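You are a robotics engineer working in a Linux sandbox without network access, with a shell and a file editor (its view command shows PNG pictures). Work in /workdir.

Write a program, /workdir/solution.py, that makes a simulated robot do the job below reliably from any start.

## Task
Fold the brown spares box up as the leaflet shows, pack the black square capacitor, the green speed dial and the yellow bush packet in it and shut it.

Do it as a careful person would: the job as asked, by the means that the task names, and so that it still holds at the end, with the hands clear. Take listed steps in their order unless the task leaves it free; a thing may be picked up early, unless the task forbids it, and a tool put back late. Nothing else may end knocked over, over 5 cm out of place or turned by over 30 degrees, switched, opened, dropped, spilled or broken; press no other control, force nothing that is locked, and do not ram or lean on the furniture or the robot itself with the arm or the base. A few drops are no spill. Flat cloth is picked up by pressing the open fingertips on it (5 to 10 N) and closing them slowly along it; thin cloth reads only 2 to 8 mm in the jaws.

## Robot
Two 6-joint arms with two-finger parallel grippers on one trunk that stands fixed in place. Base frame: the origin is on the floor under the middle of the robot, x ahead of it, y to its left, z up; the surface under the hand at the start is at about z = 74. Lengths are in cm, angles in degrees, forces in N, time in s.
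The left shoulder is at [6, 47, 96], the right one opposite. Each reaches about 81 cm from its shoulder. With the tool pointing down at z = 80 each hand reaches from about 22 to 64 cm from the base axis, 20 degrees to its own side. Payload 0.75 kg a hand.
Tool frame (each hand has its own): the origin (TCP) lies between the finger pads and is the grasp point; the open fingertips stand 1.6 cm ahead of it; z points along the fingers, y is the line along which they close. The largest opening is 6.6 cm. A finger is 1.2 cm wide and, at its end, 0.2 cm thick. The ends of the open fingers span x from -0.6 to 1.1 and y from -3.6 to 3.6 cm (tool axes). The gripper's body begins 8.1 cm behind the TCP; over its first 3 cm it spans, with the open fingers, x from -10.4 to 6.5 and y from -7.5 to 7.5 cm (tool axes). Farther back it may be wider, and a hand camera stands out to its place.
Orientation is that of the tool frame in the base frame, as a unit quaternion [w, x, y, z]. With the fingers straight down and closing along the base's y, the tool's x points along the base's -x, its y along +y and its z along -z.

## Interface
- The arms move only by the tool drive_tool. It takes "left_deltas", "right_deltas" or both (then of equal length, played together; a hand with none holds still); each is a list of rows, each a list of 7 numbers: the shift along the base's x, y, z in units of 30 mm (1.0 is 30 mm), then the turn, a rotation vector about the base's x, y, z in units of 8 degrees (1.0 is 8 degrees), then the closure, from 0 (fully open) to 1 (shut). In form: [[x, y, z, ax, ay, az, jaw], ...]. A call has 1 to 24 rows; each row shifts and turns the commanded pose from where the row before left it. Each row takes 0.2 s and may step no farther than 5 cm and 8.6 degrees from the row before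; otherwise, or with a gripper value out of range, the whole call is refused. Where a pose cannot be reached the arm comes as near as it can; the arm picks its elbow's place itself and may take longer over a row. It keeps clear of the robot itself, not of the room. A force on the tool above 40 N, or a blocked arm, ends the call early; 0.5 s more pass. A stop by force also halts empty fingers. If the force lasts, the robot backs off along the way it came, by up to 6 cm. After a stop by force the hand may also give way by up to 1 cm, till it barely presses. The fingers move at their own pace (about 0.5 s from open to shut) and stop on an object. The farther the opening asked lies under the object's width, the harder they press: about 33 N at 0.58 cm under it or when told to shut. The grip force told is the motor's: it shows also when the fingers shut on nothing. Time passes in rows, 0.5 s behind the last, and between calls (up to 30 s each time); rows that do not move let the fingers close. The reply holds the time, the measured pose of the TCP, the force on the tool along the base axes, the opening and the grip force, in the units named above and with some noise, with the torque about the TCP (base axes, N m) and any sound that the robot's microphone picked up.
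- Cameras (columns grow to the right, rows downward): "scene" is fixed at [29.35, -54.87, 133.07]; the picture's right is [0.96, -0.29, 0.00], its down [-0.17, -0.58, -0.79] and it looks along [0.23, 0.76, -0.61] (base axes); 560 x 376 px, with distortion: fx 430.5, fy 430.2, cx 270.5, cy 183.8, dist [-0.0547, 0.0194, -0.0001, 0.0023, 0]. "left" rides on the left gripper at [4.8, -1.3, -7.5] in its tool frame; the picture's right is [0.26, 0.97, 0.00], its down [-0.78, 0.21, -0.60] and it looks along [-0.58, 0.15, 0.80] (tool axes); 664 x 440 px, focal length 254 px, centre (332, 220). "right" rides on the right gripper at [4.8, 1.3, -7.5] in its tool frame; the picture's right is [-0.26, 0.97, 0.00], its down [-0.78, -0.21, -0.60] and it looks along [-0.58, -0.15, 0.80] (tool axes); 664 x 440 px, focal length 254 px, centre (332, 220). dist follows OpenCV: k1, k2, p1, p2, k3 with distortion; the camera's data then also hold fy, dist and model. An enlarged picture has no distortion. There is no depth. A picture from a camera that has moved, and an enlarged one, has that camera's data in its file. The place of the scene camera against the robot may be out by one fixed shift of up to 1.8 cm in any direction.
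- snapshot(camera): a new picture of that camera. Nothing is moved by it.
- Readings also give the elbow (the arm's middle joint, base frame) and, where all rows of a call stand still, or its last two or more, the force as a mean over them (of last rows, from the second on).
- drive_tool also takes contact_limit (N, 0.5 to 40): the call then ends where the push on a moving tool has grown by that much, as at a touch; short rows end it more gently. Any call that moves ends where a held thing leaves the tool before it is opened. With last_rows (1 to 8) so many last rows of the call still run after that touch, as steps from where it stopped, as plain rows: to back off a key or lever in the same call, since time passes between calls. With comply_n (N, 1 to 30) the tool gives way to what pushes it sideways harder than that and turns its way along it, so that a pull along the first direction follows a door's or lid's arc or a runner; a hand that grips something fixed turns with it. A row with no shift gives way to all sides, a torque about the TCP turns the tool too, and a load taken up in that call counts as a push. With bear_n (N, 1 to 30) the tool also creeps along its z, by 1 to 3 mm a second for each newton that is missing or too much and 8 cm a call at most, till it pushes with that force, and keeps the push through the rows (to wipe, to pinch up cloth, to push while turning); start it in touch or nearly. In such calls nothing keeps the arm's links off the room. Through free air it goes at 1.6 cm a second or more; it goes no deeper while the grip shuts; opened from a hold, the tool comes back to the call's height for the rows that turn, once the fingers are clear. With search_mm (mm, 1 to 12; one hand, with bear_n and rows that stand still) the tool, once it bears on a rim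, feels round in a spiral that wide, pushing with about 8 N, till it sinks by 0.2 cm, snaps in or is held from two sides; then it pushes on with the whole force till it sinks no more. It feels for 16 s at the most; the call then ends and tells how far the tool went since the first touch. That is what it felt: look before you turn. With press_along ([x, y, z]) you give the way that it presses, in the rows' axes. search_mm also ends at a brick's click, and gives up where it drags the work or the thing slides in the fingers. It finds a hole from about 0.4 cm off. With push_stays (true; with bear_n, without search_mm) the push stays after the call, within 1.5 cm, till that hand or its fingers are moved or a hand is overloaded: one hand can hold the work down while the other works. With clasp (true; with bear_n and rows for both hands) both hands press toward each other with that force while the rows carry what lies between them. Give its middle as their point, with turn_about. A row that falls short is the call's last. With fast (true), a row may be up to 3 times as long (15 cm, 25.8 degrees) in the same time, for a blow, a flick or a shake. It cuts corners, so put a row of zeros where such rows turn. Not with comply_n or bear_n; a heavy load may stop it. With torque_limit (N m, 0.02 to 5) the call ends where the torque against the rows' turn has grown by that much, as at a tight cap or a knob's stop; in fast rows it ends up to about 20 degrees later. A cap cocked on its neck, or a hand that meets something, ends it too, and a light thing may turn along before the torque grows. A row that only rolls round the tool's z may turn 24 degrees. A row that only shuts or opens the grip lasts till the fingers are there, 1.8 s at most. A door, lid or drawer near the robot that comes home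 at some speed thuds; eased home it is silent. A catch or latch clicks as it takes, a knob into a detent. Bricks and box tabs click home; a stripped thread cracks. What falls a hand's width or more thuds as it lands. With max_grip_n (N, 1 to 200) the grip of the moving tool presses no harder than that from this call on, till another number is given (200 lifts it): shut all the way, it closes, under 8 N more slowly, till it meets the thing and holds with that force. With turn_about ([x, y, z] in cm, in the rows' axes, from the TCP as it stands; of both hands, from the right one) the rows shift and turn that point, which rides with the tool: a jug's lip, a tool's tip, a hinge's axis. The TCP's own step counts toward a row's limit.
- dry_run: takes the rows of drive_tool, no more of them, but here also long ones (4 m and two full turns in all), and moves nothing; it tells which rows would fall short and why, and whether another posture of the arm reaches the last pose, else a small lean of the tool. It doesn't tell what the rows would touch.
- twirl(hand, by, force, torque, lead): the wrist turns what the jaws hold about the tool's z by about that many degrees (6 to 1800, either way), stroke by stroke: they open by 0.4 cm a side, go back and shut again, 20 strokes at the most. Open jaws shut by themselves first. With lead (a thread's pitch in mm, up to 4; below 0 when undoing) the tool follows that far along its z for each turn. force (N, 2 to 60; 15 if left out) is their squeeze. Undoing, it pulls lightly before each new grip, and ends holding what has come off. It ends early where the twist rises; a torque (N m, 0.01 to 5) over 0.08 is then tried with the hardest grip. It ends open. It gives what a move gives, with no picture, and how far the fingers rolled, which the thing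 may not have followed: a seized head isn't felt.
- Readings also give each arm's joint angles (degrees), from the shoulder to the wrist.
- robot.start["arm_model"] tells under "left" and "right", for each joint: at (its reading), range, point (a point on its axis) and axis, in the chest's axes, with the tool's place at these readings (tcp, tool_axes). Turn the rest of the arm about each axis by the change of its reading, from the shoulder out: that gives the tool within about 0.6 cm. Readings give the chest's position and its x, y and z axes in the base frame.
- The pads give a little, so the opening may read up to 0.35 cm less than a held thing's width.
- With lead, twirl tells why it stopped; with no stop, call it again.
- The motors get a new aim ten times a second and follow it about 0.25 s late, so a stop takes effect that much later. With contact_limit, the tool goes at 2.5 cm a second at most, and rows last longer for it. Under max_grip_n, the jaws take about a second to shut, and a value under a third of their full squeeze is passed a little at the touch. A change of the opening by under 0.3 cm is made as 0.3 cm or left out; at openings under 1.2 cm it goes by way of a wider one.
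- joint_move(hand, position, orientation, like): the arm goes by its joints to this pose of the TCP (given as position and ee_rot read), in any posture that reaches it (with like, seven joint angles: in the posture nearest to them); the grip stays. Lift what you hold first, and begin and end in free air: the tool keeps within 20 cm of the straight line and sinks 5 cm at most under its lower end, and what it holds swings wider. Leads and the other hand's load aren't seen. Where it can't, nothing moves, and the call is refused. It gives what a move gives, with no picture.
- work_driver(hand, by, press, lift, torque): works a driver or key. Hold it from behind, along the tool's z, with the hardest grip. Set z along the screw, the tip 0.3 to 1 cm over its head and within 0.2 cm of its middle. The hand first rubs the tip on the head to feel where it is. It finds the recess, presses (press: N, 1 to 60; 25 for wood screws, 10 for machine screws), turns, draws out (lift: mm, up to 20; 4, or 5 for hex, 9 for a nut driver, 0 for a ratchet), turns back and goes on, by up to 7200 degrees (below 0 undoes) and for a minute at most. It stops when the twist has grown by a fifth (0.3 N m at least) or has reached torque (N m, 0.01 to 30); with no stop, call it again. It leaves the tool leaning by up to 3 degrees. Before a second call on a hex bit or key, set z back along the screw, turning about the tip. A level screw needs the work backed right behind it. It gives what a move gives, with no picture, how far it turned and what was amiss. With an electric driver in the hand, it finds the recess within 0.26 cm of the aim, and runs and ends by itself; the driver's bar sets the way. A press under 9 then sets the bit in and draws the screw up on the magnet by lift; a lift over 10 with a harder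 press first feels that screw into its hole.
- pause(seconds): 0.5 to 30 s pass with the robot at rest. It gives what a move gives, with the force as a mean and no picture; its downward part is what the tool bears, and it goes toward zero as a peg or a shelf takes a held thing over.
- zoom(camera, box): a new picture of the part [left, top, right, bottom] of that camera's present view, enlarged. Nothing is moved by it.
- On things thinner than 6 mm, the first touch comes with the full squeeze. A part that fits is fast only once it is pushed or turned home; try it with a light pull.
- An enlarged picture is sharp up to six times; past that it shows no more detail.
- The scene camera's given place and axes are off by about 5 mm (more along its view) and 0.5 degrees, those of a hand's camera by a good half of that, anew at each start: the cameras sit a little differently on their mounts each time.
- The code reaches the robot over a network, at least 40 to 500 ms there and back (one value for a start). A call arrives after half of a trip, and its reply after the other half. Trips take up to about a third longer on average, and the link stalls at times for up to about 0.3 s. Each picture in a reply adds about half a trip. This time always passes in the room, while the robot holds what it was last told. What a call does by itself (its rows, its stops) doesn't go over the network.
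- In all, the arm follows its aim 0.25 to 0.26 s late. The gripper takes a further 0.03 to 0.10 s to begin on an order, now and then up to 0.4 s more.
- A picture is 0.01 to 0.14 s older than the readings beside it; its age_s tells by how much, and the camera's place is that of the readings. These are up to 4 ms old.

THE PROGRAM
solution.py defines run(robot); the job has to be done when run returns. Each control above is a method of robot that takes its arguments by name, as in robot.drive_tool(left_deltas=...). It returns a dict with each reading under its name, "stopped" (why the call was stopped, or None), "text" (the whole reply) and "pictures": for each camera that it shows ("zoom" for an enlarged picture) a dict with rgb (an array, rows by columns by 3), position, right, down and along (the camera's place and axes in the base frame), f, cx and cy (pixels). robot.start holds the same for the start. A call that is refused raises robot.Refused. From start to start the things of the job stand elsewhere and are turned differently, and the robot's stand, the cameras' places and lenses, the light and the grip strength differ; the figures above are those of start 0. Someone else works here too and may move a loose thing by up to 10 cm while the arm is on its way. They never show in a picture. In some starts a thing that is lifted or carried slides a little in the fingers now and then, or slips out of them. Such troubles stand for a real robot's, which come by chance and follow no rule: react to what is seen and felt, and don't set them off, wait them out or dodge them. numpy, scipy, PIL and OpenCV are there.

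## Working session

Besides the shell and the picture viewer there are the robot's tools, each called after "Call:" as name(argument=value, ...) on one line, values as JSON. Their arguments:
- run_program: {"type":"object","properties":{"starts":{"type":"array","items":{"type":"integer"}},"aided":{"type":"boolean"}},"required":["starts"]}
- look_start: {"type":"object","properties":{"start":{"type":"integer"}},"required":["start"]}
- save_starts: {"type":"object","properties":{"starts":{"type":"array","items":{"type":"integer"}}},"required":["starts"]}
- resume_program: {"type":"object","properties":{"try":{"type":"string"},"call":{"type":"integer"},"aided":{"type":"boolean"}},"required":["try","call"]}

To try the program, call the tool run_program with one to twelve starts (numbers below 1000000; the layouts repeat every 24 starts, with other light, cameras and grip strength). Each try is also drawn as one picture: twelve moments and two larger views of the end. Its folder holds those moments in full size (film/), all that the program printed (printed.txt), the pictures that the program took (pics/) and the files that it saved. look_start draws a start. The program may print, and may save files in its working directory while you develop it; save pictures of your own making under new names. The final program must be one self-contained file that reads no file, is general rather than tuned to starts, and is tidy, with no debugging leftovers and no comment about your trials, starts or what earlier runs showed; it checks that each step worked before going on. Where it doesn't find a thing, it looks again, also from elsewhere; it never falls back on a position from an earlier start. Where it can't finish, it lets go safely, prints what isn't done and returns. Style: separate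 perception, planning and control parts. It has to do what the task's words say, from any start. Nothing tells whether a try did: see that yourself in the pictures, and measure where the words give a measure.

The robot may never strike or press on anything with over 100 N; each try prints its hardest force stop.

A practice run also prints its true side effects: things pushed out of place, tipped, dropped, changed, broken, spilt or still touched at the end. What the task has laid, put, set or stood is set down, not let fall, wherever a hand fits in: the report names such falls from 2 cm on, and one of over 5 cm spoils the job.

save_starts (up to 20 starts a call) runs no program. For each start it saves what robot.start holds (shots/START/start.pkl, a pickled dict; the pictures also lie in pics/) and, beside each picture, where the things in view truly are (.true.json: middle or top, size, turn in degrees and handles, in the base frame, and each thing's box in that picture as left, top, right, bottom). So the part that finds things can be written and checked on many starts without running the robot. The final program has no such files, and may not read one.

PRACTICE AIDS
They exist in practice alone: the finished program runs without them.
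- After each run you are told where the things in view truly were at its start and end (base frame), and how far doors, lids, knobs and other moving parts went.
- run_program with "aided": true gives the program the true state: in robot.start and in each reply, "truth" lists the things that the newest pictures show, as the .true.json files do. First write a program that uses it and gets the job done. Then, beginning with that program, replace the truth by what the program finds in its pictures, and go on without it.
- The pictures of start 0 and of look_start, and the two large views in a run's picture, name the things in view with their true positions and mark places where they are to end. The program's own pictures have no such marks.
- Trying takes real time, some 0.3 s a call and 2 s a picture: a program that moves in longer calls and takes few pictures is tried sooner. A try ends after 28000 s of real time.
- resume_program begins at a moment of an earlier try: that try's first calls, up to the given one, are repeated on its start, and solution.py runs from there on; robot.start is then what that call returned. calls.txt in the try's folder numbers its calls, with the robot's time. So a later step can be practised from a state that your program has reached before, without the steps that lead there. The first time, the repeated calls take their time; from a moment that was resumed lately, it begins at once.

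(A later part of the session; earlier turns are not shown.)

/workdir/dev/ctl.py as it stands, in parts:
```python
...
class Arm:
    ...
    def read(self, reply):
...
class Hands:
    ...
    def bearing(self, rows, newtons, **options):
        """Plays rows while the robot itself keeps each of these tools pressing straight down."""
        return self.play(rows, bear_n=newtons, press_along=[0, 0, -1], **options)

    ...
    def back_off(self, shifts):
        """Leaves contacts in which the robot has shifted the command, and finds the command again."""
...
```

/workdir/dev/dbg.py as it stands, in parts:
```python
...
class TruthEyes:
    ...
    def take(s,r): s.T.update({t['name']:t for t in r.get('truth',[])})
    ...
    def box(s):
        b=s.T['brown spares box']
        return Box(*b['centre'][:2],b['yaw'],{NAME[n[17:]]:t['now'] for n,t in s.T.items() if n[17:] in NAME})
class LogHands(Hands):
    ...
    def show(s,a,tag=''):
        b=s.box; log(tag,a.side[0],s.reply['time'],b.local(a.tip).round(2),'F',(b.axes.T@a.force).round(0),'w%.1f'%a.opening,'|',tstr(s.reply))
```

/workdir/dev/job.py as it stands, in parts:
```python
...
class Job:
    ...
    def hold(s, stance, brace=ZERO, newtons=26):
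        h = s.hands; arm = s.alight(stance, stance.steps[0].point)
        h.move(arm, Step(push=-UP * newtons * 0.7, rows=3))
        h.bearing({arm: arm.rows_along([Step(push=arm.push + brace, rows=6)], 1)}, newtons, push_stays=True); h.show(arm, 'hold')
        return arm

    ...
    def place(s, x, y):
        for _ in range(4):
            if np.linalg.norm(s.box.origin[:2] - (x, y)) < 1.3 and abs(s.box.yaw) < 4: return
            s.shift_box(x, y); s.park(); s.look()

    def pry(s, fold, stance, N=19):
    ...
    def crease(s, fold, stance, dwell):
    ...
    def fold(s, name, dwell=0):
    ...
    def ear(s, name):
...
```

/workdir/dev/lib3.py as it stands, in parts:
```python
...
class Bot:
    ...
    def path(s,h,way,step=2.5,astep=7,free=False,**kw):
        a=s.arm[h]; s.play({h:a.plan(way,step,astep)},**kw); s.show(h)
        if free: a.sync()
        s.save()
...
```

```bash
cd /workdir/dev; cat geom.py ctl.py
```

```text
import numpy as np
from scipy.spatial.transform import Rotation

# ---------------------------------------------------------------- geometry

X, Y, UP = np.eye(3)
ZERO = np.zeros(3)
TABLE_Z = 74.0


def vec(*values):
    return np.array(values, float)


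def unit(v):
    return np.asarray(v, float) / np.linalg.norm(v)


def rotation(rotvec):
    return Rotation.from_rotvec(rotvec).as_matrix()


def rotvec(matrix):
    return Rotation.from_matrix(matrix).as_rotvec()


def turn(axis, degrees):
    return rotation(unit(axis) * np.radians(degrees))


def frame(z, y):
    """The axes whose z is given and whose y is as near as can be to the given one."""
    z = unit(z)
    y = unit(np.asarray(y, float) - z * (z @ y))
    return np.column_stack([np.cross(y, z), y, z])


def sind(degrees):
    return np.sin(np.radians(degrees))


def cosd(degrees):
    return np.cos(np.radians(degrees))


def wrap(degrees):
    return (degrees + 180) % 360 - 180


# ---------------------------------------------------------------- the box
# Box frame: origin on the table under the middle of the base, y toward the lid, z up.

CARD = 0.3
HALF = 8.15
WALL = 5.3
EAR_Y = 7.82
WING_X = 7.7
FLAP_Y = 28.76


def _strip(x0, y0, x1, y1):
    return [(-x0, y0), (x0, y0), (x1, y1), (-x1, y1)]


def _panels():
    """name: (parent, a point of its crease, the crease's axis, outline when flat)"""
    inner = [(7.84, -14.14), (7.5, -18.95), (6.2, -18.95), (6.1, -19.25), (3.0, -19.25), (2.9, -18.95)]
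    panels = {
        'base': (None, (0, 0), X, _strip(HALF, -HALF, HALF, HALF)),
        'front': ('base', (0, -HALF), -X, _strip(8.28, -HALF, 8.28, -13.47)),
        'top': ('front', (0, -13.47), -X, _strip(7.84, -13.47, 7.84, -14.14)),
        'inner': ('top', (0, -14.14), -X, inner + [(-x, y) for x, y in inner[::-1]]),
        'back': ('base', (0, HALF), X, _strip(HALF, HALF, HALF, 13.46)),
        'lid': ('back', (0, 13.46), X, _strip(WING_X, 13.46, WING_X, FLAP_Y)),
        'flap': ('lid', (0, FLAP_Y), X, _strip(7.2, FLAP_Y, 6.05, 33.25)),
    }
    ear = [(8.44, EAR_Y), (13.21, EAR_Y), (13.21, 11.6), (12.2, 13.7), (8.44, 13.7)]
    wing = [(7.7, 14.2), (8.45, 14.3), (9.35, 14.8), (10.3, 15.85), (11.05, 17.15), (12.1, 18.95),
            (12.15, 26.4), (7.7, 27.95)]
    for end, s in (('near', -1), ('far', 1)):
        side = [(s * HALF, -EAR_Y), (s * 13.4, -EAR_Y), (s * 13.4, EAR_Y), (s * HALF, EAR_Y)]
        panels[end + ' side'] = ('base', (s * HALF, 0), -s * Y, side)
        panels[end + ' front ear'] = (end + ' side', (0, -EAR_Y), -X, [(s * x, -y) for x, y in ear])
        panels[end + ' back ear'] = (end + ' side', (0, EAR_Y), X, [(s * x, y) for x, y in ear])
        panels[end + ' wing'] = ('lid', (s * WING_X, 0), -s * Y, [(s * x, y) for x, y in wing])
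    return panels


PANELS = _panels()


def panel_poses(angles):
    """For each panel the turn and shift that take it from the flat blank to where these creases put it."""
    poses = {}
    for name, (parent, point, axis, _) in PANELS.items():
        if parent is None:
            poses[name] = (np.eye(3), ZERO)
            continue
        pivot = vec(*point, CARD / 2)
        own = turn(axis, angles.get(name, 0.0))
        R, t = poses[parent]
        poses[name] = (R @ own, R @ (pivot - own @ pivot) + t)
    return poses


# ---------------------------------------------------------------- the arms

SHOULDER = {'left': vec(6, 47, 96), 'right': vec(6, -47, 96)}
JOINT_SIGN = {'left': vec(-1, 1, 1, -1, 1, -1), 'right': np.ones(6)}
JOINT_LOW = vec(-175, -104, 2, -175, -105, -175)
JOINT_HIGH = vec(175, 70, 178, 175, 126, 175)
UPPER_ARM, FOREARM, HAND = vec(6, 0, 30), 30.0, 20.0


def _about_z(a):
    c, s = np.cos(a), np.sin(a)
    return np.array([[c, -s, 0], [s, c, 0], [0, 0, 1]])


def _about_y(a):
    c, s = np.cos(a), np.sin(a)
    return np.array([[c, 0, s], [0, 1, 0], [-s, 0, c]])


def chain(side, joints):
    """Tool position and axes, and the axis and a point of each joint."""
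    q = np.radians(joints) * JOINT_SIGN[side]
    shoulder = SHOULDER[side]
    R1 = _about_z(q[0])
    R2 = R1 @ _about_y(q[1])
    R3 = R2 @ _about_y(q[2])
    R4 = R3 @ _about_z(q[3])
    R5 = R4 @ _about_y(q[4])
    R6 = R5 @ _about_z(q[5])
    elbow = shoulder + R2 @ UPPER_ARM
    wrist = elbow + R3[:, 2] * FOREARM
    axes = np.array([UP, R1[:, 1], R1[:, 1], R3[:, 2], R4[:, 1], R5[:, 2]]) * JOINT_SIGN[side][:, None]
    return wrist + R6[:, 2] * HAND, R6, axes, np.array([shoulder, shoulder, elbow, wrist, wrist, wrist])


def forward(side, joints):
    return chain(side, joints)[:2]


def jacobian(side, joints, point=ZERO):
    p, R, axes, pivots = chain(side, joints)
    return np.vstack([np.cross(axes, p + R @ point - pivots).T, axes.T])


def inverse(side, p, R):
    """Joint angles for a tool pose, elbow up; None where it is out of reach."""
    w = p - R[:, 2] * HAND - SHOULDER[side]
    upper, offset = np.linalg.norm(UPPER_ARM), np.arctan2(UPPER_ARM[0], UPPER_ARM[2])
    c = (w @ w - upper ** 2 - FOREARM ** 2) / (2 * upper * FOREARM)
    if abs(c) > 1:
        return None
    bend, waist = np.arccos(c), np.arctan2(w[1], w[0])
    lift = np.arctan2(np.hypot(w[0], w[1]), w[2]) - np.arctan2(FOREARM * np.sin(bend), upper + FOREARM * c)
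    M = (_about_z(waist) @ _about_y(lift + bend)).T @ R
    q = [waist, lift - offset, bend + offset, np.arctan2(M[1, 2], M[0, 2]), np.arccos(np.clip(M[2, 2], -1, 1)),
         np.arctan2(M[2, 1], -M[2, 0])]
    return np.degrees(q) * JOINT_SIGN[side]
from dataclasses import dataclass
from geom import *

# ---------------------------------------------------------------- control

OPEN = 6.6
JOINT_PLAY = vec(0.15, 0.6, 0.4, 0.12, 0.2, 0.12)      # degrees by which friction holds each joint back
JOINT_STIFFNESS = vec(70, 265, 280, 25, 100, 20)       # N m per radian


class Trouble(Exception):
    """A step could not be carried out."""


@dataclass
class Step:
    """Where the working fingertip is to go; what is left out stays as it is."""
    point: np.ndarray = None
    axes: np.ndarray = None
    width: float = None
    push: np.ndarray = None
    rows: int = 1


def fingertip(finger, width):
    """The tip of one pad (finger 1 or -1), or the point between the two (0), in the tool frame."""
    return vec(0.25, finger * width / 2, 1.6)


class Arm:
    """One soft arm. Its command leads the pose aimed at by the joints' play and by the push that is wanted."""

    def __init__(self, side, reply):
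        self.side = side
        self.finger = 0
        self.read(reply)
        self.width = min(OPEN, self.opening)
        self.travel = np.zeros(6)
        self.restart()

    def read(self, reply):
        side = self.side
        w, x, y, z = reply[side + '_ee_rot']
        self.position = vec(*reply[side + '_position'])
        self.axes = Rotation.from_quat([x, y, z, w]).as_matrix()
        self.force = vec(*reply[side + '_wrist_force'])
        self.opening = reply[side + '_width']
        q = np.delete(vec(*reply[side + '_joint angles']), 2)
        weights = vec(1, 1, 1, 5, 5, 5)
        for _ in range(2):
            p, R = forward(side, q)
            J = jacobian(side, q) * weights[:, None]
            error = np.r_[self.position - p, rotvec(self.axes @ R.T)] * weights
            q = q + np.degrees(np.linalg.solve(J.T @ J + 0.5 * np.eye(6), J.T @ error))
        self.joints = q

    @property
    def offset(self):
        return fingertip(self.finger, self.width)

    @property
    def tip(self):
        return self.position + self.axes @ self.offset

    @property
    def target(self):
        p, R = forward(self.side, self.aim)
        return p + R @ self.offset, R

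    def restart(self):
        """After a stop the robot's command is the measured pose."""
        self.aim, self.command = self.joints.copy(), self.joints.copy()
        self.lead, self.travel, self.push = np.zeros(6), np.zeros(6), ZERO

    def resync(self):
        """In free air the command is the measured pose plus the play of each joint's last way."""
        lead = np.clip(self.command - self.joints, -JOINT_PLAY, JOINT_PLAY)
        self.lead = np.where(np.abs(self.travel) > 0.6, np.sign(self.travel) * JOINT_PLAY, lead)
        self.aim, self.command, self.push = self.joints.copy(), self.joints + self.lead, ZERO

    def solve(self, point, axes, offset):
        q = inverse(self.side, point - axes @ offset, axes)
        if q is None or (q < JOINT_LOW).any() or (q > JOINT_HIGH).any():
            raise Trouble(f'the {self.side} hand cannot reach {np.round(point, 1)}')
        return q

    def row(self, shift=ZERO, spin=ZERO):
        return [*map(float, shift / 3), *map(float, spin / 8), float(np.clip(1 - self.width / OPEN, 0, 1))]

    def rows_to_joints(self, q):
        change = q - self.aim
        self.lead = np.clip(self.lead + 25 * change, -JOINT_PLAY, JOINT_PLAY)
        self.travel = np.where(self.travel * change > 0, self.travel + change, change)
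        torque = jacobian(self.side, q, self.offset)[:3].T @ self.push / 100
        p0, R0 = forward(self.side, self.command)
        self.aim, self.command = q, q + self.lead + np.degrees(torque / JOINT_STIFFNESS)
        p1, R1 = forward(self.side, self.command)
        shift, spin = p1 - p0, np.degrees(rotvec(R1 @ R0.T))
        count = int(max(1, np.ceil(np.linalg.norm(shift) / 4.9), np.ceil(np.linalg.norm(spin) / 8.5)))
        return [self.row(shift / count, spin / count)] * count

    def rows_along(self, steps, pace):
        """Rows that take the working tip through these steps in straight lines, at most pace cm a row."""
        rows = []
        self.travel = np.zeros(6)
        for step in steps:
            (p0, R0), width0, push0 = self.target, self.width, self.push
            p1 = p0 if step.point is None else step.point
            spin = ZERO if step.axes is None else rotvec(step.axes @ R0.T)
            width1 = width0 if step.width is None else step.width
            push1 = push0 if step.push is None else step.push
            count = int(max(step.rows, np.ceil(np.linalg.norm(p1 - p0) / pace), np.ceil(np.linalg.norm(spin) / 0.12)))
            for share in np.arange(1, count + 1) / count:
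                self.width, self.push = width0 + (width1 - width0) * share, push0 + (push1 - push0) * share
                q = self.solve(p0 + (p1 - p0) * share, rotation(spin * share) @ R0, self.offset)
                rows += self.rows_to_joints(q)
        return rows

    def rows_swinging(self, goal):
        """Rows that go by the joints, so that no wrist joint runs into its stop."""
        start, rows = self.aim, []
        self.travel, self.push = np.zeros(6), ZERO
        poses = [forward(self.side, start + (goal - start) * share) for share in np.linspace(0, 1, 9)]
        need = max(max(np.linalg.norm(b[0] - a[0]) / 4.0, np.degrees(np.linalg.norm(rotvec(b[1] @ a[1].T))) / 8.0)
                   for a, b in zip(poses, poses[1:]))
        count = int(np.ceil(8 * need)) + 1
        for share in np.arange(1, count + 1) / count:
            rows += self.rows_to_joints(start + (goal - start) * share)
        return rows


class Hands:
    """Drives the two arms."""

    def __init__(self, robot):
        self.robot = robot
        self.reply = robot.start
        self.arms = {side: Arm(side, robot.start) for side in SHOULDER}
        self.left, self.right = self.arms['left'], self.arms['right']

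    def other(self, arm):
        return self.right if arm is self.left else self.left

    def play(self, rows, **options):
        """Plays the rows of one or both arms. False if a touch or a force ended them early."""
        count = max(map(len, rows.values()))
        rows = {arm: own + [arm.row()] * (count - len(own)) for arm, own in rows.items()}
        for first in range(0, count, 24):
            deltas = {arm.side + '_deltas': own[first:first + 24] for arm, own in rows.items()}
            self.reply = self.robot.drive_tool(**deltas, **options)
            for arm in self.arms.values():
                arm.read(self.reply)
            hindered = 'out of reach' in self.reply['text'] or 'would meet' in self.reply['text']
            if self.reply['stopped'] or hindered:
                for arm in rows:
                    arm.restart()
                if hindered:
                    raise Trouble('an arm fell short of its goal')
                return False
        return True

    def move(self, arm, *steps, pace=2.5, **options):
        return self.play({arm: arm.rows_along(steps, pace)}, **options)

    def settle(self, arm, point, axes=None, tolerance=0.12, pace=2.5):
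        """In free air: goes to the point and corrects by the readings."""
        axes = arm.target[1] if axes is None else axes
        for _ in range(3):
            if not self.move(arm, Step(point, axes, push=ZERO), pace=pace):
                raise Trouble(f'the {arm.side} hand met something')
            arm.resync()
            if np.linalg.norm(arm.tip - point) < tolerance:
                break

    def swing(self, goals):
        """In free air: takes each arm by its joints to (point, axes, finger, width)."""
        rows = {}
        for arm, (point, axes, finger, width) in goals.items():
            goal = arm.solve(point, axes, fingertip(finger, width))
            arm.finger, arm.width = finger, width
            rows[arm] = arm.rows_swinging(goal)
        if not self.play(rows):
            raise Trouble('a hand met something on its way')
        for arm in goals:
            arm.resync()

    def bearing(self, rows, newtons, **options):
        """Plays rows while the robot itself keeps each of these tools pressing straight down."""
        return self.play(rows, bear_n=newtons, press_along=[0, 0, -1], **options)

    def land(self, arm, newtons):
        """Lets the fingertip sink from just above a surface till it rests there."""
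        for _ in range(5):
            before = arm.tip[2]
            self.bearing({arm: [arm.row()] * 6}, newtons)
            if before - arm.tip[2] < 0.08:
                break
        arm.aim = arm.joints.copy()

    def back_off(self, shifts):
        """Leaves contacts in which the robot has shifted the command, and finds the command again."""
        before = {arm: arm.joints for arm in shifts}
        self.play({arm: arm.rows_along([Step(arm.tip, push=ZERO, rows=2), Step(arm.tip + shift)], 1.5)
                   for arm, shift in shifts.items()})
        for arm in shifts:
            arm.travel, arm.command = arm.joints - before[arm], arm.joints + arm.lead
            arm.resync()
```

```bash
cd /workdir/dev; cat plan.py job.py dbg.py lib0.py L
```

```text
from itertools import product
from scipy.spatial.distance import cdist
from ctl import *

# ---------------------------------------------------------------- planning

PLATFORM_X, PLATFORM_Z = 19.2, 85.0      # the robot's own body, with the room that it wants


class Box:
    """Where the box lies and how far each crease is folded."""

    def __init__(self, x, y, yaw, angles=None):
        self.origin, self.yaw, self.axes = vec(x, y, TABLE_Z), yaw, turn(UP, yaw)
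        self.angles = dict.fromkeys(PANELS, 0.0) | (angles or {})

    def at(self, x, y, z=0.0):
        return self.origin + self.axes @ vec(x, y, z)

    def local(self, point):
        return self.axes.T @ (point - self.origin)

    def rims(self, without=()):
        """Points along the edges of all that stands up from the table."""
        points = [vec(0, 0, -50)[None]]
        for name, (R, t) in panel_poses(self.angles).items():
            corners = np.array([R @ vec(x, y, CARD / 2) + t for x, y in PANELS[name][3]])
            if name not in without and corners[:, 2].max() > 1.0:
                points += [np.linspace(a, b, int(np.linalg.norm(b - a)) + 2)
                           for a, b in zip(corners, np.roll(corners, -1, 0))]
        return np.vstack(points) @ self.axes.T + self.origin


def lean(tilt, heading, roll=0.0):
    """Tool axes with the fingers tilted from the vertical toward a heading."""
    out = vec(cosd(heading), sind(heading), 0)
    return frame(out * sind(tilt) - UP * cosd(tilt), np.cross(UP, out)) @ turn(UP, roll)


def pad_axes(inward, tilt, skew, finger):
    """Tool axes with that finger's pad facing inward, and upward by tilt; the tool leans sideways by skew."""
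    normal = inward * cosd(tilt) + UP * sind(tilt)
    down = inward * sind(tilt) - UP * cosd(tilt)
    return frame(down * cosd(skew) + np.cross(UP, inward) * sind(skew), -finger * normal)


def gripper_balls(side, width):
    """The gripper, but for its fingertips, as balls (x, y, z, radius) in the tool frame."""
    balls = [(0.1, s * (width / 2 + 0.7 * r), z, r) for s in (1, -1) for z, r in ((-4, 1.2), (-7, 1.8))]
    balls += [(-0.3, y, -9.8, 2.2) for y in (-5.5, -2.75, 0, 2.75, 5.5)]
    balls += [(0, 0, z, 3.5) for z in (-13, -16.5, -20)]
    balls += [(-8, 0, -11.7, 2.9), (-4.5, 0, -12.5, 2.3), (4.8, -1.3 if side == 'left' else 1.3, -8.3, 2.0)]
    return np.array(balls)


class Stance:
    """One way to take a fingertip through some steps, and how much room the arm has on it.

    ease is the scarcest of its margins, as a share of what is wanted."""

    def __init__(self, side, finger, steps, rims):
        self.side, self.finger, self.steps, self.axes = side, finger, steps, steps[0].axes
        margins, balls = [], []
        for step in steps[:-1:max(1, len(steps) // 4)] + steps[-1:]:
            position = step.point - step.axes @ fingertip(finger, step.width)
            q = inverse(side, position, step.axes)
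            if q is None:
                self.ease = -np.inf
                return
            elbow, wrist = chain(side, q)[3][2:4]
            own = gripper_balls(side, step.width)
            own[:, :3] = own[:, :3] @ step.axes.T + position
            balls += [own, np.c_[np.linspace(wrist, elbow, 7)[1:], np.full(6, 3.2)]]
            margins += [(60.3 - np.linalg.norm(wrist - SHOULDER[side])) / 2.5, (JOINT_HIGH[1] - q[1]) / 8,
                        (175 - np.abs(q[[3, 5]]).max()) / 15, q[4] / 15]
        self.balls = np.vstack(balls)
        centres, radii = self.balls[:, :3], self.balls[:, 3]
        beyond = np.maximum(centres[:, [0, 2]] - (PLATFORM_X, PLATFORM_Z), 0)
        margins += [(np.linalg.norm(beyond, axis=1) - radii).min() + 0.5,
                    (centres[:, 2] - radii - TABLE_Z).min() / 2.5,
                    (cdist(centres, rims).min(1) - radii).min() / 2]
        self.margins = margins
        self.ease = min(margins)

    def gap(self, other):
        return (cdist(self.balls[:, :3], other.balls[:, :3]) - self.balls[:, 3:] - other.balls[:, 3]).min()


def pressing_stances(side, points, rims):
    """Ways to press with the shut fingers on these points."""
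    reach = points[0] - SHOULDER[side]
    heading = np.degrees(np.arctan2(reach[1], reach[0]))
    return [Stance(side, 0, [Step(p, lean(tilt, heading + aside, roll), 0.0) for p in points], rims)
            for tilt, aside, roll in product((15, 23, 30, 37, 45), (0, -20, 20, -40, 40), (0, -45, 45, -90, 90, -140, 140))]


def best_pair(firsts, seconds):
    """The two stances, one for each arm, that leave most room; earlier ones win where there is plenty."""
    usable = [[s for s in stances if s.ease > 0] for stances in (firsts, seconds)]
    pairs = [(min(a.ease, b.ease, a.gap(b) / 3.5, 1.3), a, b) for a, b in product(*usable)]
    if not pairs:
        raise Trouble('the arms cannot get at it there')
    return max(pairs, key=lambda pair: pair[0])
from dbg import *

PARK = {'left': (vec(34, 30, 100), lean(10, -35)), 'right': (vec(34, -16, 100), lean(10, 45))}
ASIDE = {'left': vec(0, 9, 7), 'right': vec(0, -9, 7)}
OTHER = {'left': 'right', 'right': 'left'}

@dataclass
class Fold:
    """A panel that is lifted off the table and folded over. Places are in the box frame."""
    name: str
    inward: np.ndarray
    width: float
    pry_at: tuple
    crease_at: tuple
    hold_at: tuple
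    worker: str
    tilts: tuple
    limit: float

FOLDS = {f.name: f for f in (
    Fold('far side', -X, 5.25, (HALF, -2), (HALF, 5), (-5, -5), 'left', (12,), 135),
    Fold('near side', X, 5.25, (-HALF, -2), (-HALF, 5), (5, -5), 'left', (10,), 135),
    Fold('inner', Y, 5.15, (0, -13.8), (0, -13.8), (0, 4), 'right', (20,), 60),
    Fold('far wing', -X, 4.42, (WING_X, 20), (WING_X, 24), (-5.5, 16.5), 'left', (12,), 170),
    Fold('near wing', X, 4.42, (-WING_X, 20), (-WING_X, 23), (2, 16.5), 'left', (10, 20), 170),
    Fold('flap', -Y, 4.49, (-1, FLAP_Y), (3, FLAP_Y), (-3, 16.5), 'left', (25,), 170),
)}
SKEWS = (0, 12, -12, 24, -24)

def arc_point(box, fold, at, angle):
    """Where the pad's tip is when it holds the panel at this angle."""
    hinge, inward = box.at(*at, CARD / 2), box.axes @ fold.inward
    out = -inward * cosd(angle) + UP * sind(angle)
    if angle <= 90:
        return hinge + out * fold.width - UP * min(1.3, fold.width * sind(angle)) - inward * 0.15
    return hinge + out * (fold.width - 1.3) + (-inward * sind(angle) - UP * cosd(angle)) * 0.25

def plan_fold(box, fold):
    inward = box.axes @ fold.inward
    path = [arc_point(box, fold, fold.pry_at, 0) - inward * 1.2, arc_point(box, fold, fold.pry_at, 70),
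            arc_point(box, fold, fold.crease_at, 30) - inward * 1.5, arc_point(box, fold, fold.crease_at, fold.limit)]
    rims = box.rims([n for n in PANELS if fold.name in (n, PANELS[n][0])])
    workers = [Stance(fold.worker, finger, [Step(p, pad_axes(inward, tilt, skew, finger), OPEN) for p in path], rims)
               for tilt, skew, finger in product(fold.tilts, SKEWS, (1, -1))]
    return best_pair(workers, pressing_stances(OTHER[fold.worker], [box.at(*fold.hold_at, CARD)], box.rims()))

def ear_steps(box, name, skew, finger):
    """One finger sweeps the ear round till it lies against its side wall; the other ends behind that wall."""
    s, e = (1 if 'far' in name else -1), (1 if 'back' in name else -1)
    wall = box.angles[PANELS[name][0]]
    hinge = vec(s * (HALF + 4 * cosd(wall)), e * EAR_Y, 2.4)
    axes = pad_axes(box.axes @ X * s, 0, skew, finger)
    first = min(box.angles[name], 70) - 20
    steps = []
    for angle in np.linspace(first, 160, int((160 - first) / 12) + 2):
        along, outside = vec(-s * sind(angle), e * cosd(angle), 0), vec(s * cosd(angle), e * sind(angle), 0)
        point = hinge + along * 4 + outside * np.interp(angle, (100, 180), (1.1, 0.2))
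        steps.append(Step(box.at(*point), axes, np.interp(angle, (-10, 60, 110, 170), (0, OPEN, OPEN, 3.5))))
    return steps + [Step(box.at(s * (HALF - 0.5), e * (EAR_Y - 4), 2.4), axes, 0.6, rows=6)]

def plan_ear(box, name):
    side, e = ('left', 1) if 'back' in name else ('right', -1)
    rims = box.rims([name])
    workers = [Stance(side, finger, ear_steps(box, name, skew, finger), rims) for skew, finger in product(SKEWS, (1, -1))]
    s = 1 if 'far' in name else -1
    holders = [st for y in (3, 11) for st in pressing_stances(OTHER[side], [box.at(-s * 2, -e * y, CARD)], rims)]
    return best_pair(workers, holders)

# the leading fingertip's way that rolls the front wall up and the inner wall over: y from the wall's foot, z, tilt, opening
ROLL = ((-12.0, 1.1, 32, 0), (-10.2, 1.5, 32, 0), (-8.5, 3.4, 28, 0), (-6.3, 5.4, 20, 0), (-4.0, 6.7, 12, 2), (0.0, 7.4, 4, 5),
        (2.6, 7.0, 0, OPEN), (3.9, 5.7, 0, OPEN), (3.8, 4.3, 0, OPEN), (3.2, 3.2, 0, 4.6), (2.0, 2.3, 0, 2.8), (0.9, 2.0, 0, 1.2))

def plan_roll(box):
    rims = box.rims(['front', 'top', 'inner'])
    inward = box.axes @ Y
    workers = []
    for x, skew, finger in product((-3.5,), SKEWS, (1, -1)):
        steps = [Step(box.at(x, y - HALF, z), pad_axes(inward, tilt, skew, -finger), width) for y, z, tilt, width in ROLL]
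        workers.append(Stance('right', finger, steps, rims))
    return best_pair(workers, [st for x in (0, 3) for st in pressing_stances('left', [box.at(x, 4, CARD)], rims)])

class Job:
    def __init__(s, robot):
        s.robot = robot; s.hands = LogHands(robot); s.eyes = TruthEyes(robot); s.look()
        s.left, s.right = s.hands.left, s.hands.right

    def look(s, cams=('scene',)):
        s.eyes.take(s.hands.reply); s.box = s.hands.box = s.eyes.look(cams); log('LOOK', s.hands.reply['time'], s.box)

    def park(s, *arms):
        s.hands.swing({a: (*PARK[a.side], 0, OPEN) for a in arms or (s.left, s.right)})

    def approach(s, stance, point, width):
        h = s.hands; arm = h.arms[stance.side]
        above = vec(*point[:2], TABLE_Z + 9)
        h.swing({arm: (above + ASIDE[arm.side], stance.axes, stance.finger, width)})
        h.move(arm, Step(above), Step(point + UP * 1.0), pace=3)
        h.settle(arm, point, tolerance=0.2)
        return arm

    def alight(s, stance, point):
        h = s.hands
        arm = s.approach(stance, point + UP * 0.9, stance.steps[0].width)
        h.move(arm, Step(point + UP * 0.3, rows=3))
        h.land(arm, 3)
        return arm

    def hold(s, stance, brace=ZERO, newtons=26):
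        h = s.hands; arm = s.alight(stance, stance.steps[0].point)
        h.move(arm, Step(push=-UP * newtons * 0.7, rows=3))
        h.bearing({arm: arm.rows_along([Step(push=arm.push + brace, rows=6)], 1)}, newtons, push_stays=True); h.show(arm, 'hold')
        return arm

    def withdraw(s, *arms):
        above = {a: vec(*a.tip[:2], max(a.tip[2], TABLE_Z + 9)) for a in arms}
        s.hands.play({a: a.rows_along([Step(p), Step(p + ASIDE[a.side])], 3) for a, p in above.items()})

    def lift(s, *arms):
        s.hands.back_off({a: UP * 4 for a in arms})
        s.withdraw(*arms)

    def finish(s, holder):
        s.withdraw(s.hands.other(holder)); s.lift(holder); s.park(); s.look(('scene', 'left', 'right'))

    def shift_box(s, x, y):
        h, box = s.hands, s.box
        spots = {s.right: (0, -2 if box.angles['inner'] > 5 else -11.5, CARD), s.left: (0, 19, CARD)}
        goal = Box(x, y, box.yaw - np.clip(box.yaw, -28, 28), box.angles)
        options = [pressing_stances(arm.side, [box.at(*p), goal.at(*p)], box.rims()) for arm, p in spots.items()]
        sc, *stances = best_pair(*[[o for o in op if o.ease > 1.0][:12] or op for op in options]); log('shift', round(sc, 2), *map(desc, stances))
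        for stance in stances:
            s.alight(stance, stance.steps[0].point)
        N = 14
        h.bearing({a: a.rows_along([Step(push=-UP * N * 0.6, rows=6)], 1) for a in spots}, N)
        ends = {arm: goal.at(*box.local(arm.tip)) for arm in spots}
        for _ in range(4):
            lag = {a: (end - a.tip) * vec(1, 1, 0) for a, end in ends.items()}
            most = max(map(np.linalg.norm, lag.values()))
            if most < 0.6: break
            h.bearing({a: a.rows_along([Step(a.target[0] + v * 0.1, push=(0.5 * v / most - 0.6 * UP) * N, rows=4), Step(a.target[0] + v, rows=int(most / 0.4) + 2)], 1) for a, v in lag.items()}, N)
        h.bearing({a: a.rows_along([Step(push=-UP * N * 0.6, rows=3)], 1) for a in spots}, N)
        s.lift(*spots)

    def place(s, x, y):
        for _ in range(4):
            if np.linalg.norm(s.box.origin[:2] - (x, y)) < 1.3 and abs(s.box.yaw) < 4: return
            s.shift_box(x, y); s.park(); s.look()

    def pry(s, fold, stance, N=19):
        h, box = s.hands, s.box
        hinge, inward = box.at(*fold.pry_at), box.axes @ fold.inward
        arm = s.alight(stance, hinge - inward * (fold.width + 1.2))
        for i in range(6):
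            before = arm.tip
            h.bearing({arm: arm.rows_along([Step(arm.target[0] + inward * 0.6, rows=3)], 1)}, 2)
            if i and (arm.tip - before) @ inward < 0.25: break
        for i in range(3):
            before = arm.tip
            level = arm.target[0][2]
            h.bearing({arm: arm.rows_along([Step(vec(*arm.tip[:2], level), push=inward * N, rows=4)], 1)}, 2)
            if (arm.tip - before) @ inward < 0.3: break
        h.show(arm, 'load%d' % i)
        pivot, sag, load, asked, o = arm.tip + inward * fold.width, arm.target[0][2] - arm.tip[2], N, 0, []
        for k in range(16):
            ray = arm.tip - pivot
            angle, radius = np.degrees(np.arctan2(ray[2], -ray @ inward)), np.hypot(ray[2], ray @ inward)
            out = -inward * cosd(angle) + UP * sind(angle)
            o.append(f"{angle:.0f}/{radius:.1f}/{arm.force @ out:.0f}/{load:.0f}")
            if angle > 55 or radius < fold.width - 1.8: break
            load = np.clip(load + 0.5 * (N - arm.force @ out), 8, 30)
            asked = min(asked + 6, angle + 20)
            ahead = -inward * cosd(asked) + UP * sind(asked)
            lifting = (inward * sind(angle) + UP * cosd(angle)) * min(5, 1 + angle / 5)
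            h.move(arm, Step(pivot + ahead * radius + UP * sag, push=lifting - out * load, rows=2))
        log(*o); h.show(arm, 'top')
        h.back_off({arm: -inward * 4})

    def crease(s, fold, stance, dwell):
        h, box = s.hands, s.box; arm = h.arms[stance.side]
        inward = box.axes @ fold.inward
        tip = lambda a: arc_point(box, fold, fold.crease_at, a)
        angle = max(box.angles[fold.name], 28)
        start = tip(angle) - inward * 1.5
        if arm.tip[2] > TABLE_Z + 12: s.approach(stance, start, OPEN)
        else:
            h.move(arm, Step(vec(*arm.tip[:2], TABLE_Z + 7)), Step(vec(*start[:2], TABLE_Z + 7)))
            h.settle(arm, start)
        def step(a):
            return Step(tip(a), push=(inward * sind(a) + UP * cosd(a)) * np.interp(a, (angle, 170), (1, 8)))
        h.move(arm, *[step(a) for a in np.arange(angle + 5, fold.limit, 7)], step(fold.limit), pace=0.7); h.show(arm, 'arc')
        h.bearing({arm: [arm.row()] * 8}, 14, push_stays=True); h.show(arm, 'flat')
        if dwell: log(tstr(s.robot.pause(seconds=dwell)))
        h.move(arm, *[step(a) for a in np.arange(fold.limit - 10, 85, -10)], Step(tip(80) - inward * 1.5, push=ZERO), pace=1)
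        h.back_off({arm: UP * 4})

    def fold(s, name, dwell=0):
        fold = FOLDS[name]
        sc, worker, holder = plan_fold(s.box, fold); log(name, round(sc, 2), desc(worker), desc(holder))
        arm = s.hold(holder, -7 * s.box.axes @ fold.inward)
        s.look()
        for _ in range(2):
            if s.box.angles[name] < (8 if name == 'inner' else 18):
                s.pry(fold, worker); s.look(('scene', worker.side))
        if s.box.angles[name] > 18 and name != 'inner':
            s.crease(fold, worker, dwell)
        s.finish(arm)

    def ear(s, name):
        h = s.hands
        sc, worker, holder = plan_ear(s.box, name); log(name, round(sc, 2), desc(worker), desc(holder))
        held = s.hold(holder, newtons=20)
        steps = worker.steps
        arm = s.approach(worker, steps[0].point, steps[0].width)
        h.move(arm, *steps[1:9], pace=0.7); h.show(arm, 'mid')
        h.move(arm, *steps[9:-1], pace=0.7); h.show(arm, 'end')
        h.move(arm, steps[-1], Step(rows=3), pace=0.7); h.show(arm, 'pinch')
        h.move(arm, *steps[-2:-9:-1], pace=1); arm.resync()
        s.finish(held)

    def roll(s):
        h = s.hands
        sc, worker, holder = plan_roll(s.box); log('roll', round(sc, 2), desc(worker), desc(holder))
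        held = s.hold(holder, newtons=20)
        steps = worker.steps
        arm = s.approach(worker, steps[0].point, steps[0].width)
        for st in steps[1:]:
            h.move(arm, st, pace=0.5); h.show(arm, 'roll')
        h.move(arm, Step(width=0.4, rows=5)); h.show(arm, 'squeeze'); s.robot.snapshot(camera='right')
        h.move(arm, Step(arm.tip + s.box.axes @ Y * 1.5, width=4, rows=4)); arm.resync()
        s.finish(held)
from plan import *
import lib0
from lib0 import log,tstr
NAME={'left side':'near side','right side':'far side','left front ear':'near front ear','right front ear':'far front ear','left back ear':'near back ear','right back ear':'far back ear','front wall':'front','wall top':'top','inner wall':'inner','back wall':'back','lid':'lid','lid flap':'flap','left lid wing':'near wing','right lid wing':'far wing'}
def _repr(s): return f"box({s.origin[0]:.1f},{s.origin[1]:.1f},{s.yaw:.0f}) "+' '.join(f"{''.join(w[0] for w in k.split()) if ' ' in k else k}={v:.0f}" for k,v in s.angles.items() if abs(v)>1)
Box.__repr__=_repr
def desc(st):
    z=st.axes[:,2]; return f"{st.side[0]} tilt{np.degrees(np.arccos(-z[2])):.0f} az{np.degrees(np.arctan2(z[1],z[0])):.0f} x{st.axes[:,0].round(1)} f{st.finger} ease{st.ease:.1f}@{int(np.argmin(st.margins))-len(st.margins)}"
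class TruthEyes:
    def __init__(s,robot): s.robot=robot; s.T={}; s.take(robot.start)
    def take(s,r): s.T.update({t['name']:t for t in r.get('truth',[])})
    def look(s,cams=('scene',)):
        for c in cams: s.take(s.robot.snapshot(camera=c))
        return s.box()
    def box(s):
        b=s.T['brown spares box']
        return Box(*b['centre'][:2],b['yaw'],{NAME[n[17:]]:t['now'] for n,t in s.T.items() if n[17:] in NAME})
class LogHands(Hands):
    verbose=False; box=None
    def play(s,rows,**o):
        try: ok=super().play(rows,**o)
        finally:
            ex=[l for l in s.reply['text'].split('\n') if not l.startswith(('left_','right_','time','chest','truth','stops so','left j','right j'))]
            if ex and not('contact_limit' in o and 'limit at 40' not in ex[0]): log('TXT',s.reply['time'],[e[:200] for e in ex])
        if s.verbose:
            for a in rows: s.show(a)
        return ok
    def show(s,a,tag=''):
        b=s.box; log(tag,a.side[0],s.reply['time'],b.local(a.tip).round(2),'F',(b.axes.T@a.force).round(0),'w%.1f'%a.opening,'|',tstr(s.reply))
import numpy as np, pickle, sys, os, time
from scipy.spatial.transform import Rotation as Rot
np.set_printoptions(precision=2,suppress=True,linewidth=200)
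_log=None
def log(*a):
    global _log
    if _log is None: _log=open('log.txt','w')
    print(*a,file=_log,flush=True)
def q2R(q): return Rot.from_quat([q[1],q[2],q[3],q[0]]).as_matrix()
def unit(v): v=np.asarray(v,float); return v/np.linalg.norm(v)
def frame(z,y):
    z=unit(z); y=np.asarray(y,float); y=unit(y-z*(y@z)); return np.column_stack([np.cross(y,z),y,z])
def rot(ax,deg): return Rot.from_rotvec(unit(ax)*np.radians(deg)).as_matrix()
SH={'left side':'LS','right side':'RS','left front ear':'LFE','right front ear':'RFE','left back ear':'LBE','right back ear':'RBE','front wall':'FW','wall top':'WT','inner wall':'IW','back wall':'BW','lid':'LID','lid flap':'FL','left lid wing':'LW','right lid wing':'RW'}
def tstr(r):
    o=[]
    for t in r.get('truth',[]):
        n=t['name']
        if n=='brown spares box': o.insert(0,f"box{t['centre']} y{t['yaw']} t{t['tilt']}")
        elif n[17:] in SH and abs(t['now'])>0.5: o.append(f"{SH[n[17:]]}={t['now']:.0f}")
    return ' '.join(o)
def boxframe(r):
    T={t['name']:t for t in r['truth']}
    b=T['brown spares box']; o=np.array(b['centre']); o[2]=74
    return o,rot([0,0,1],b['yaw'])
class Bot:
    def __init__(s,robot,prev=None):
        s.r=robot; s.last=robot.start; s.n=0
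        s.cmd={h:(np.array(s.last[h+'_position']),q2R(s.last[h+'_ee_rot'])) for h in('left','right')}
        s.jaw={h:max(0,1-s.last[h+'_width']/6.6) for h in('left','right')}
        s.hist={}
        if prev:
            H=pickle.load(open(f'/workdir/runs/{prev}/state.pkl','rb')); t=s.last['time']
            k=max(k for k in H if k<=t+0.01); s.hist={a:b for a,b in H.items() if a<=k}; s.cmd,s.jaw=dict(H[k][0]),dict(H[k][1])
    def save(s):
        s.hist[s.last['time']]=(dict(s.cmd),dict(s.jaw)); pickle.dump(s.hist,open('state.pkl','wb'))
    def pose(s,h): return np.array(s.last[h+'_position']),q2R(s.last[h+'_ee_rot'])
    def rows(s,h,p,R,jaw,step=2.5,astep=7,tip=(0,0,0)):
        p0,R0=s.cmd[h]; tip=np.array(tip,float)
        if R is None: R=R0
        a=p0+R0@tip
        if p is None: p=a
        d=np.asarray(p)-a; rv=Rot.from_matrix(R@R0.T).as_rotvec()
        n=int(max(1,np.ceil(np.linalg.norm(d)/step),np.ceil(np.degrees(np.linalg.norm(rv))/astep)))
        if jaw is not None: s.jaw[h]=jaw
        rows=[]; q=p0
        for i in range(1,n+1):
            Ri=Rot.from_rotvec(rv*i/n).as_matrix()@R0; qi=a+d*i/n-Ri@tip
            rows.append(list(map(float,[*((qi-q)/3),*(np.degrees(rv)/n/8),s.jaw[h]]))); q=qi
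        s.cmd[h]=(q,R)
        return rows
    def go(s,h,p=None,R=None,jaw=None,step=2.5,astep=7,tip=(0,0,0),**kw):
        rows=s.rows(h,p,R,jaw,step,astep,tip)
        for i in range(0,len(rows),24):
            s.last=s.r.drive_tool(**{h+'_deltas':rows[i:i+24]},**kw)
            if s.last['stopped']: log('STOP',s.last['stopped']); break
        s.save(); s.show(h,tip)
        return s.last
    def show(s,h,tip=(0,0,0)):
        pm,Rm=s.pose(h); pc,Rc=s.cmd[h]; tip=np.array(tip,float)
        log(h[0],'t',s.last['time'],'tip',pm+Rm@tip,'err',(pm+Rm@tip-pc-Rc@tip),np.degrees(Rot.from_matrix(Rm@Rc.T).as_rotvec()).round(1),'F',s.last[h+'_wrist_force'],'w',s.last[h+'_width'],'|',tstr(s.last), s.last.get('sound',''))
    def snap(s,c):
        r=s.r.snapshot(camera=c); log('  snap',c,tstr(r)); return r
#!/bin/bash
# L [n] : logs of the last n runs
cd /workdir; for d in $(ls -d runs/*|tail -${1:-1}); do echo "## $d"; cut -c1-${2:-220} $d/log.txt; grep -A12 Traceback $d/printed.txt | tail -4; done
```

```bash
cd /workdir; cat > solution.py <<'E'
import sys; sys.path.insert(0,'/workdir/dev')
from job import *
def run(robot):
    j=Job(robot)
    j.place(35,10)
    j.fold('far side',20)
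    j.place(41.5,7)
    j.fold('near side',20)
E
```

```text
(no output)
```

Call:
run_program(starts=[15], aided=true)

```text
start 15: the program ran to its end; ended at 288 s after 174 calls; force stops 0; side effects: none; picture: runs/034_start15/film.png
truly, at the start (base frame, cm): brown spares box middle [36.2, 13.9, 74.1], turned -3.0 degrees; black square capacitor middle [59.9, 21.8, 74.9], turned -24.0 degrees; brown spares box inside top [36.2, 14.1, 74.3], turned -3.0 degrees; green speed dial middle [61.3, 13.7, 74.9], turned 66.0 degrees; yellow bush packet middle [58.9, 0.2, 74.9], turned 102.0 degrees; brown spares box inner wall middle [35.2, -2.8, 74.1], turned to -0.0 degrees (shut 90.0, open 0.0); brown spares box wall top middle [35.4, 0.1, 74.1], turned to -0.0 degrees (shut 90.0, open 0.0); brown spares box front wall middle [35.6, 3.1, 74.1], turned to -0.0 degrees (shut 90.0, open 0.0); brown spares box back wall middle [36.8, 24.7, 74.1], turned to -0.0 degrees (shut 90.0, open 0.0); brown spares box left front ear middle [24.8, 3.8, 74.1], turned to -0.0 degrees (shut 90.0, open 0.0); brown spares box right front ear middle [46.3, 2.6, 74.1], turned to -0.0 degrees (shut 90.0, open 0.0); brown spares box left back ear middle [26.1, 25.3, 74.1], turned to 0.0 degrees (shut 90.0, open 0.0); brown spares box right back ear middle [47.6, 24.0, 74.1], turned to 0.0 degrees (shut 90.0, open 0.0); brown spares box left side middle [25.4, 14.6, 74.1], turned to -0.0 degrees (shut 90.0, open 0.0); brown spares box lid middle [37.5, 35.0, 74.1], turned to 0.0 degrees (shut 90.0, open 0.0); brown spares box right side middle [47.0, 13.3, 74.1], turned to -0.0 degrees (shut 90.0, open 0.0)
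truly, at the end (base frame, cm): brown spares box middle [44.3, 7.7, 74.2], turned -4.0 degrees; black square capacitor middle [59.9, 21.8, 74.9], turned -24.0 degrees; brown spares box inside top [44.3, 7.9, 74.3], turned -4.0 degrees; green speed dial middle [61.3, 13.7, 74.9], turned 66.0 degrees; yellow bush packet middle [58.9, 0.2, 74.9], turned 102.0 degrees; brown spares box left back ear middle [35.1, 18.3, 77.0], turned to -43.6 degrees (shut 90.0, open 0.0); brown spares box left lid wing middle [36.1, 29.8, 74.2], turned to 0.1 degrees (shut 90.0, open 0.0); brown spares box left front ear middle [33.8, -1.5, 77.0], turned to -43.6 degrees (shut 90.0, open 0.0); brown spares box lid middle [45.8, 28.8, 74.1], turned to 0.0 degrees (shut 90.0, open 0.0); brown spares box inner wall middle [43.2, -9.0, 74.2], turned to -0.0 degrees (shut 90.0, open 0.0); small folded blue t-shirt middle [40.0, -32.0, 77.1], turned -89.0 degrees; brown spares box wall top middle [43.4, -6.1, 74.2], turned to 0.2 degrees (shut 90.0, open 0.0); brown spares box lid flap middle [46.4, 38.6, 74.2], turned to 0.0 degrees (shut 90.0, open 0.0); brown spares box back wall middle [45.1, 18.5, 74.2], turned to -0.0 degrees (shut 90.0, open 0.0); brown spares box front wall middle [43.6, -3.1, 74.2], turned to 0.0 degrees (shut 90.0, open 0.0); small folded grey t-shirt middle [40.3, -31.6, 75.0], turned -91.0 degrees
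truly, parts that move: brown spares box inner wall turns from 90 (shut) to 0 (open) degrees: -0 at the start, -0 to -0 on the way, -0 at the end; brown spares box wall top turns from 90 (shut) to 0 (open) degrees: -0 at the start, -0 to 0.2 on the way, 0.2 at the end; brown spares box front wall turns from 90 (shut) to 0 (open) degrees: -0 at the start, -0 to 0.1 on the way, 0 at the end; brown spares box back wall turns from 90 (shut) to 0 (open) degrees: -0 at the start, -0 to -0 on the way, -0 at the end; brown spares box left front ear turns from 90 (shut) to 0 (open) degrees: -0 at the start, -76.7 to -0 on the way, -43.6 at the end; brown spares box right front ear turns from 90 (shut) to 0 (open) degrees: -0 at the start, -26.3 to -0 on the way, -12 at the end; brown spares box left back ear turns from 90 (shut) to 0 (open) degrees: 0 at the start, -76.7 to 0.1 on the way, -43.6 at the end; brown spares box right back ear turns from 90 (shut) to 0 (open) degrees: 0 at the start, -26.3 to 0 on the way, -12 at the end
```

```bash
/workdir/dev/L 1 250
```

```text
## runs/034_start15
LOOK 0.0 box(36.2,13.9,-3) 
shift 1.3 r tilt15 az59 x[-0.5 -0.8 -0.3] f0 ease1.8@-2 l tilt15 az16 x[-0.9 -0.3 -0.3] f0 ease1.3@-8
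LOOK 35.0 box(35.5,10.7,-1) 
far side 1.3 l tilt17 az-135 x[-0.   1.  -0.2] f1 ease1.3@-18 r tilt15 az25 x[-0.9  0.3 -0.2] f0 ease1.8@-2
hold r 50.8 [-4.76 -4.82  0.15] F [-10.  -6.  27.] w0.0 | box[35.6, 10.8, 74.1] y-1.0 t0
LOOK 50.8 box(35.6,10.8,-1) 
load1 l 68.7 [13.57 -2.57  0.06] F [24. -2.  1.] w6.6 | box[35.7, 10.9, 74.1] y-1.0 t0
0/5.2/24/19 2/5.0/23/17 6/5.0/21/15 13/5.0/18/14 19/5.0/17/14 25/5.0/18/15 31/5.0/19/16 38/5.0/16/16 46/5.1/17/17 52/5.1/18/18 60/5.2/18/18
top l 79.3 [10.86 -2.2   4.54] F [17.  2. 11.] w6.6 | box[35.3, 11.0, 74.1] y0.0 t0 RS=58
LOOK 81.0 box(35.3,11.0,0) fs=26
arc l 89.5 [5.46 4.8  3.08] F [10. -3.  0.] w6.6 | box[35.3, 11.1, 74.1] y0.0 t0 RS=135 RBE=-1 RFE=-1
flat l 91.7 [5.72 4.53 2.45] F [ 2.  3. 12.] w6.6 | box[35.3, 11.1, 74.1] y0.0 t0 RS=140 RBE=-10 RFE=-10
box[35.4, 11.1, 74.1] y0.0 t0 RS=146 RBE=-26 RFE=-26
LOOK 124.4 box(35.6,11.2,0) fs=26 ffe=-12 fbe=-12
shift 1.3 r tilt15 az58 x[-0.5 -0.8 -0.3] f0 ease1.8@-2 l tilt15 az-70 x[-0.3  0.9 -0.3] f0 ease1.3@-8
LOOK 160.8 box(41.9,7.4,1) fs=26 ffe=-12 fbe=-12
near side 1.3 l tilt16 az-50 x[ 0.   1.  -0.2] f-1 ease1.5@-8 r tilt30 az70 x[-0.4  0.8  0.4] f0 ease1.4@-2
hold r 177.2 [ 4.95 -4.99  0.14] F [ 5. -2. 22.] w0.0 | box[41.9, 7.5, 74.1] y1.0 t0 RFE=-12 RS=87 RBE=-12
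LOOK 177.2 box(41.9,7.5,1) fs=87 ffe=-12 fbe=-12
load0 l 193.2 [-13.09  -1.97   0.03] F [-21.   2.   8.] w6.6 | box[42.1, 7.5, 74.1] y1.0 t0 RFE=-12 RS=87 RBE=-12
0/5.3/21/19 2/4.4/19/18 6/3.9/23/18 6/3.8/24/16 10/3.8/20/14 12/3.8/20/14 13/3.8/19/13 14/3.8/19/14 15/3.8/17/14 16/3.8/19/14 16/3.8/19/15 16/3.7/18/14 17/3.7/20/15 18/3.6/21/14 18/3.6/21/14 18/3.6/19/12
top l 210.6 [-11.29  -1.59   1.13] F [-18.   3.   1.] w6.6 | box[43.9, 7.4, 74.1] y-1.0 t0 LS=12 RFE=-12 RS=86 RBE=-12
LOOK 212.3 box(43.9,7.4,-1) fs=86 ffe=-12 fbe=-12
load0 l 229.9 [-13.18  -2.91   0.03] F [-22.   2.   7.] w6.6 | box[44.1, 7.5, 74.1] y-3.0 t0 RFE=-12 RS=86 RBE=-12
0/5.2/22/19 3/5.1/19/17 5/5.1/21/18 7/5.1/19/16 11/5.0/17/16 15/5.1/19/17 21/5.1/21/17 27/5.1/22/16 40/5.1/23/15 110/5.1/0/13
top l 239.6 [-6.17 -0.71  4.81] F [-2.  3.  1.] w6.6 | box[44.4, 7.6, 74.1] y-4.0 t0 RFE=-12 RS=86 LS=35 RBE=-12
LOOK 241.7 box(44.4,7.6,-4) ns=35 fs=86 ffe=-12 fbe=-12
arc l 251.1 [-5.56  4.96  2.73] F [-8.  2.  7.] w6.6 | box[44.3, 7.6, 74.1] y-4.0 t0 LS=137 RFE=-12 LBE=-3 RS=86 LFE=-3 RBE=-12
flat l 253.3 [-5.2   4.97  2.31] F [-8.  3. 14.] w6.6 | box[44.3, 7.6, 74.1] y-4.0 t0 LS=146 LBE=-24 RFE=-12 RS=86 LFE=-24 RBE=-12
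box[44.3, 7.6, 74.1] y-4.0 t0 LBE=-77 LS=160 RFE=-12 RS=86 LFE=-77 RBE=-12
LOOK 287.6 box(44.3,7.7,-4) ns=35 nfe=-44 nbe=-44 fs=86 ffe=-12 fbe=-12
```

```bash
cd /workdir; ls -la --time-style=full-iso runs/034_start15 | head; python - <<'E'
import re
s=open('dev/job.py').read()
s=s.replace("""        h.bearing({arm: [arm.row()] * 8}, 14, push_stays=True); h.show(arm, 'flat')
""","")
s=s.replace("def hold(s, stance, brace=ZERO, newtons=26)","def hold(s, stance, brace=ZERO, newtons=29)")
s=s.replace("-7 * s.box.axes @ fold.inward","-10 * s.box.axes @ fold.inward")
s=s.replace("def pry(s, fold, stance, N=19)","def pry(s, fold, stance, N=16)")
s=s.replace("(-5, -5), 'left', (12,), 135","(-5, -5), 'left', (12,), 139").replace("(5, -5), 'left', (10,), 135","(5, -5), 'left', (10,), 137")
s=s.replace("""        for _ in range(2):
            if s.box.angles[name] < (8""","""        for _ in range(3):
            if s.box.angles[name] < (8""")
s=s.replace("""            s.crease(fold, worker, dwell)
""","""            s.crease(fold, worker, dwell)
""").replace("""        h.back_off({arm: UP * 4})

    def fold""","""        h.back_off({arm: UP * 4}); s.eyes.take(h.reply)

    def fold""")
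open('dev/job.py','w').write(s)
E
cat > solution.py <<'E'
import sys; sys.path.insert(0,'/workdir/dev')
from job import *
def run(robot):
    j=Job(robot)
    j.place(35,10)
    j.fold('far side',28)
    j.place(41.5,7)
    j.fold('near side',28)
    j.ear('far back ear')
    j.ear('near back ear')
E
```

```text
total 1568
drwxr-xr-x  4 agent agent    4096 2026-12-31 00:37:21.907370878 +0000 .
drwxr-xr-x 34 agent agent    4096 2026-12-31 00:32:10.803359508 +0000 ..
-rw-r--r--  1 agent agent    3780 1970-01-01 00:00:00.000000000 +0000 calls.txt
drwxr-xr-x  2 agent agent    4096 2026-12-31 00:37:21.883370878 +0000 film
-rw-r--r--  1 agent agent 1572870 1970-01-01 00:00:00.000000000 +0000 film.png
-rw-r--r--  1 agent agent    2764 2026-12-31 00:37:14.603370611 +0000 log.txt
drwxr-xr-x  2 agent agent    4096 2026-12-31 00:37:14.593861153 +0000 pics
-rw-r--r--  1 agent agent       0 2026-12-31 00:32:11.066127124 +0000 printed.txt
-rw-r--r--  1 agent agent     189 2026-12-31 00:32:10.809742030 +0000 solution.py
```

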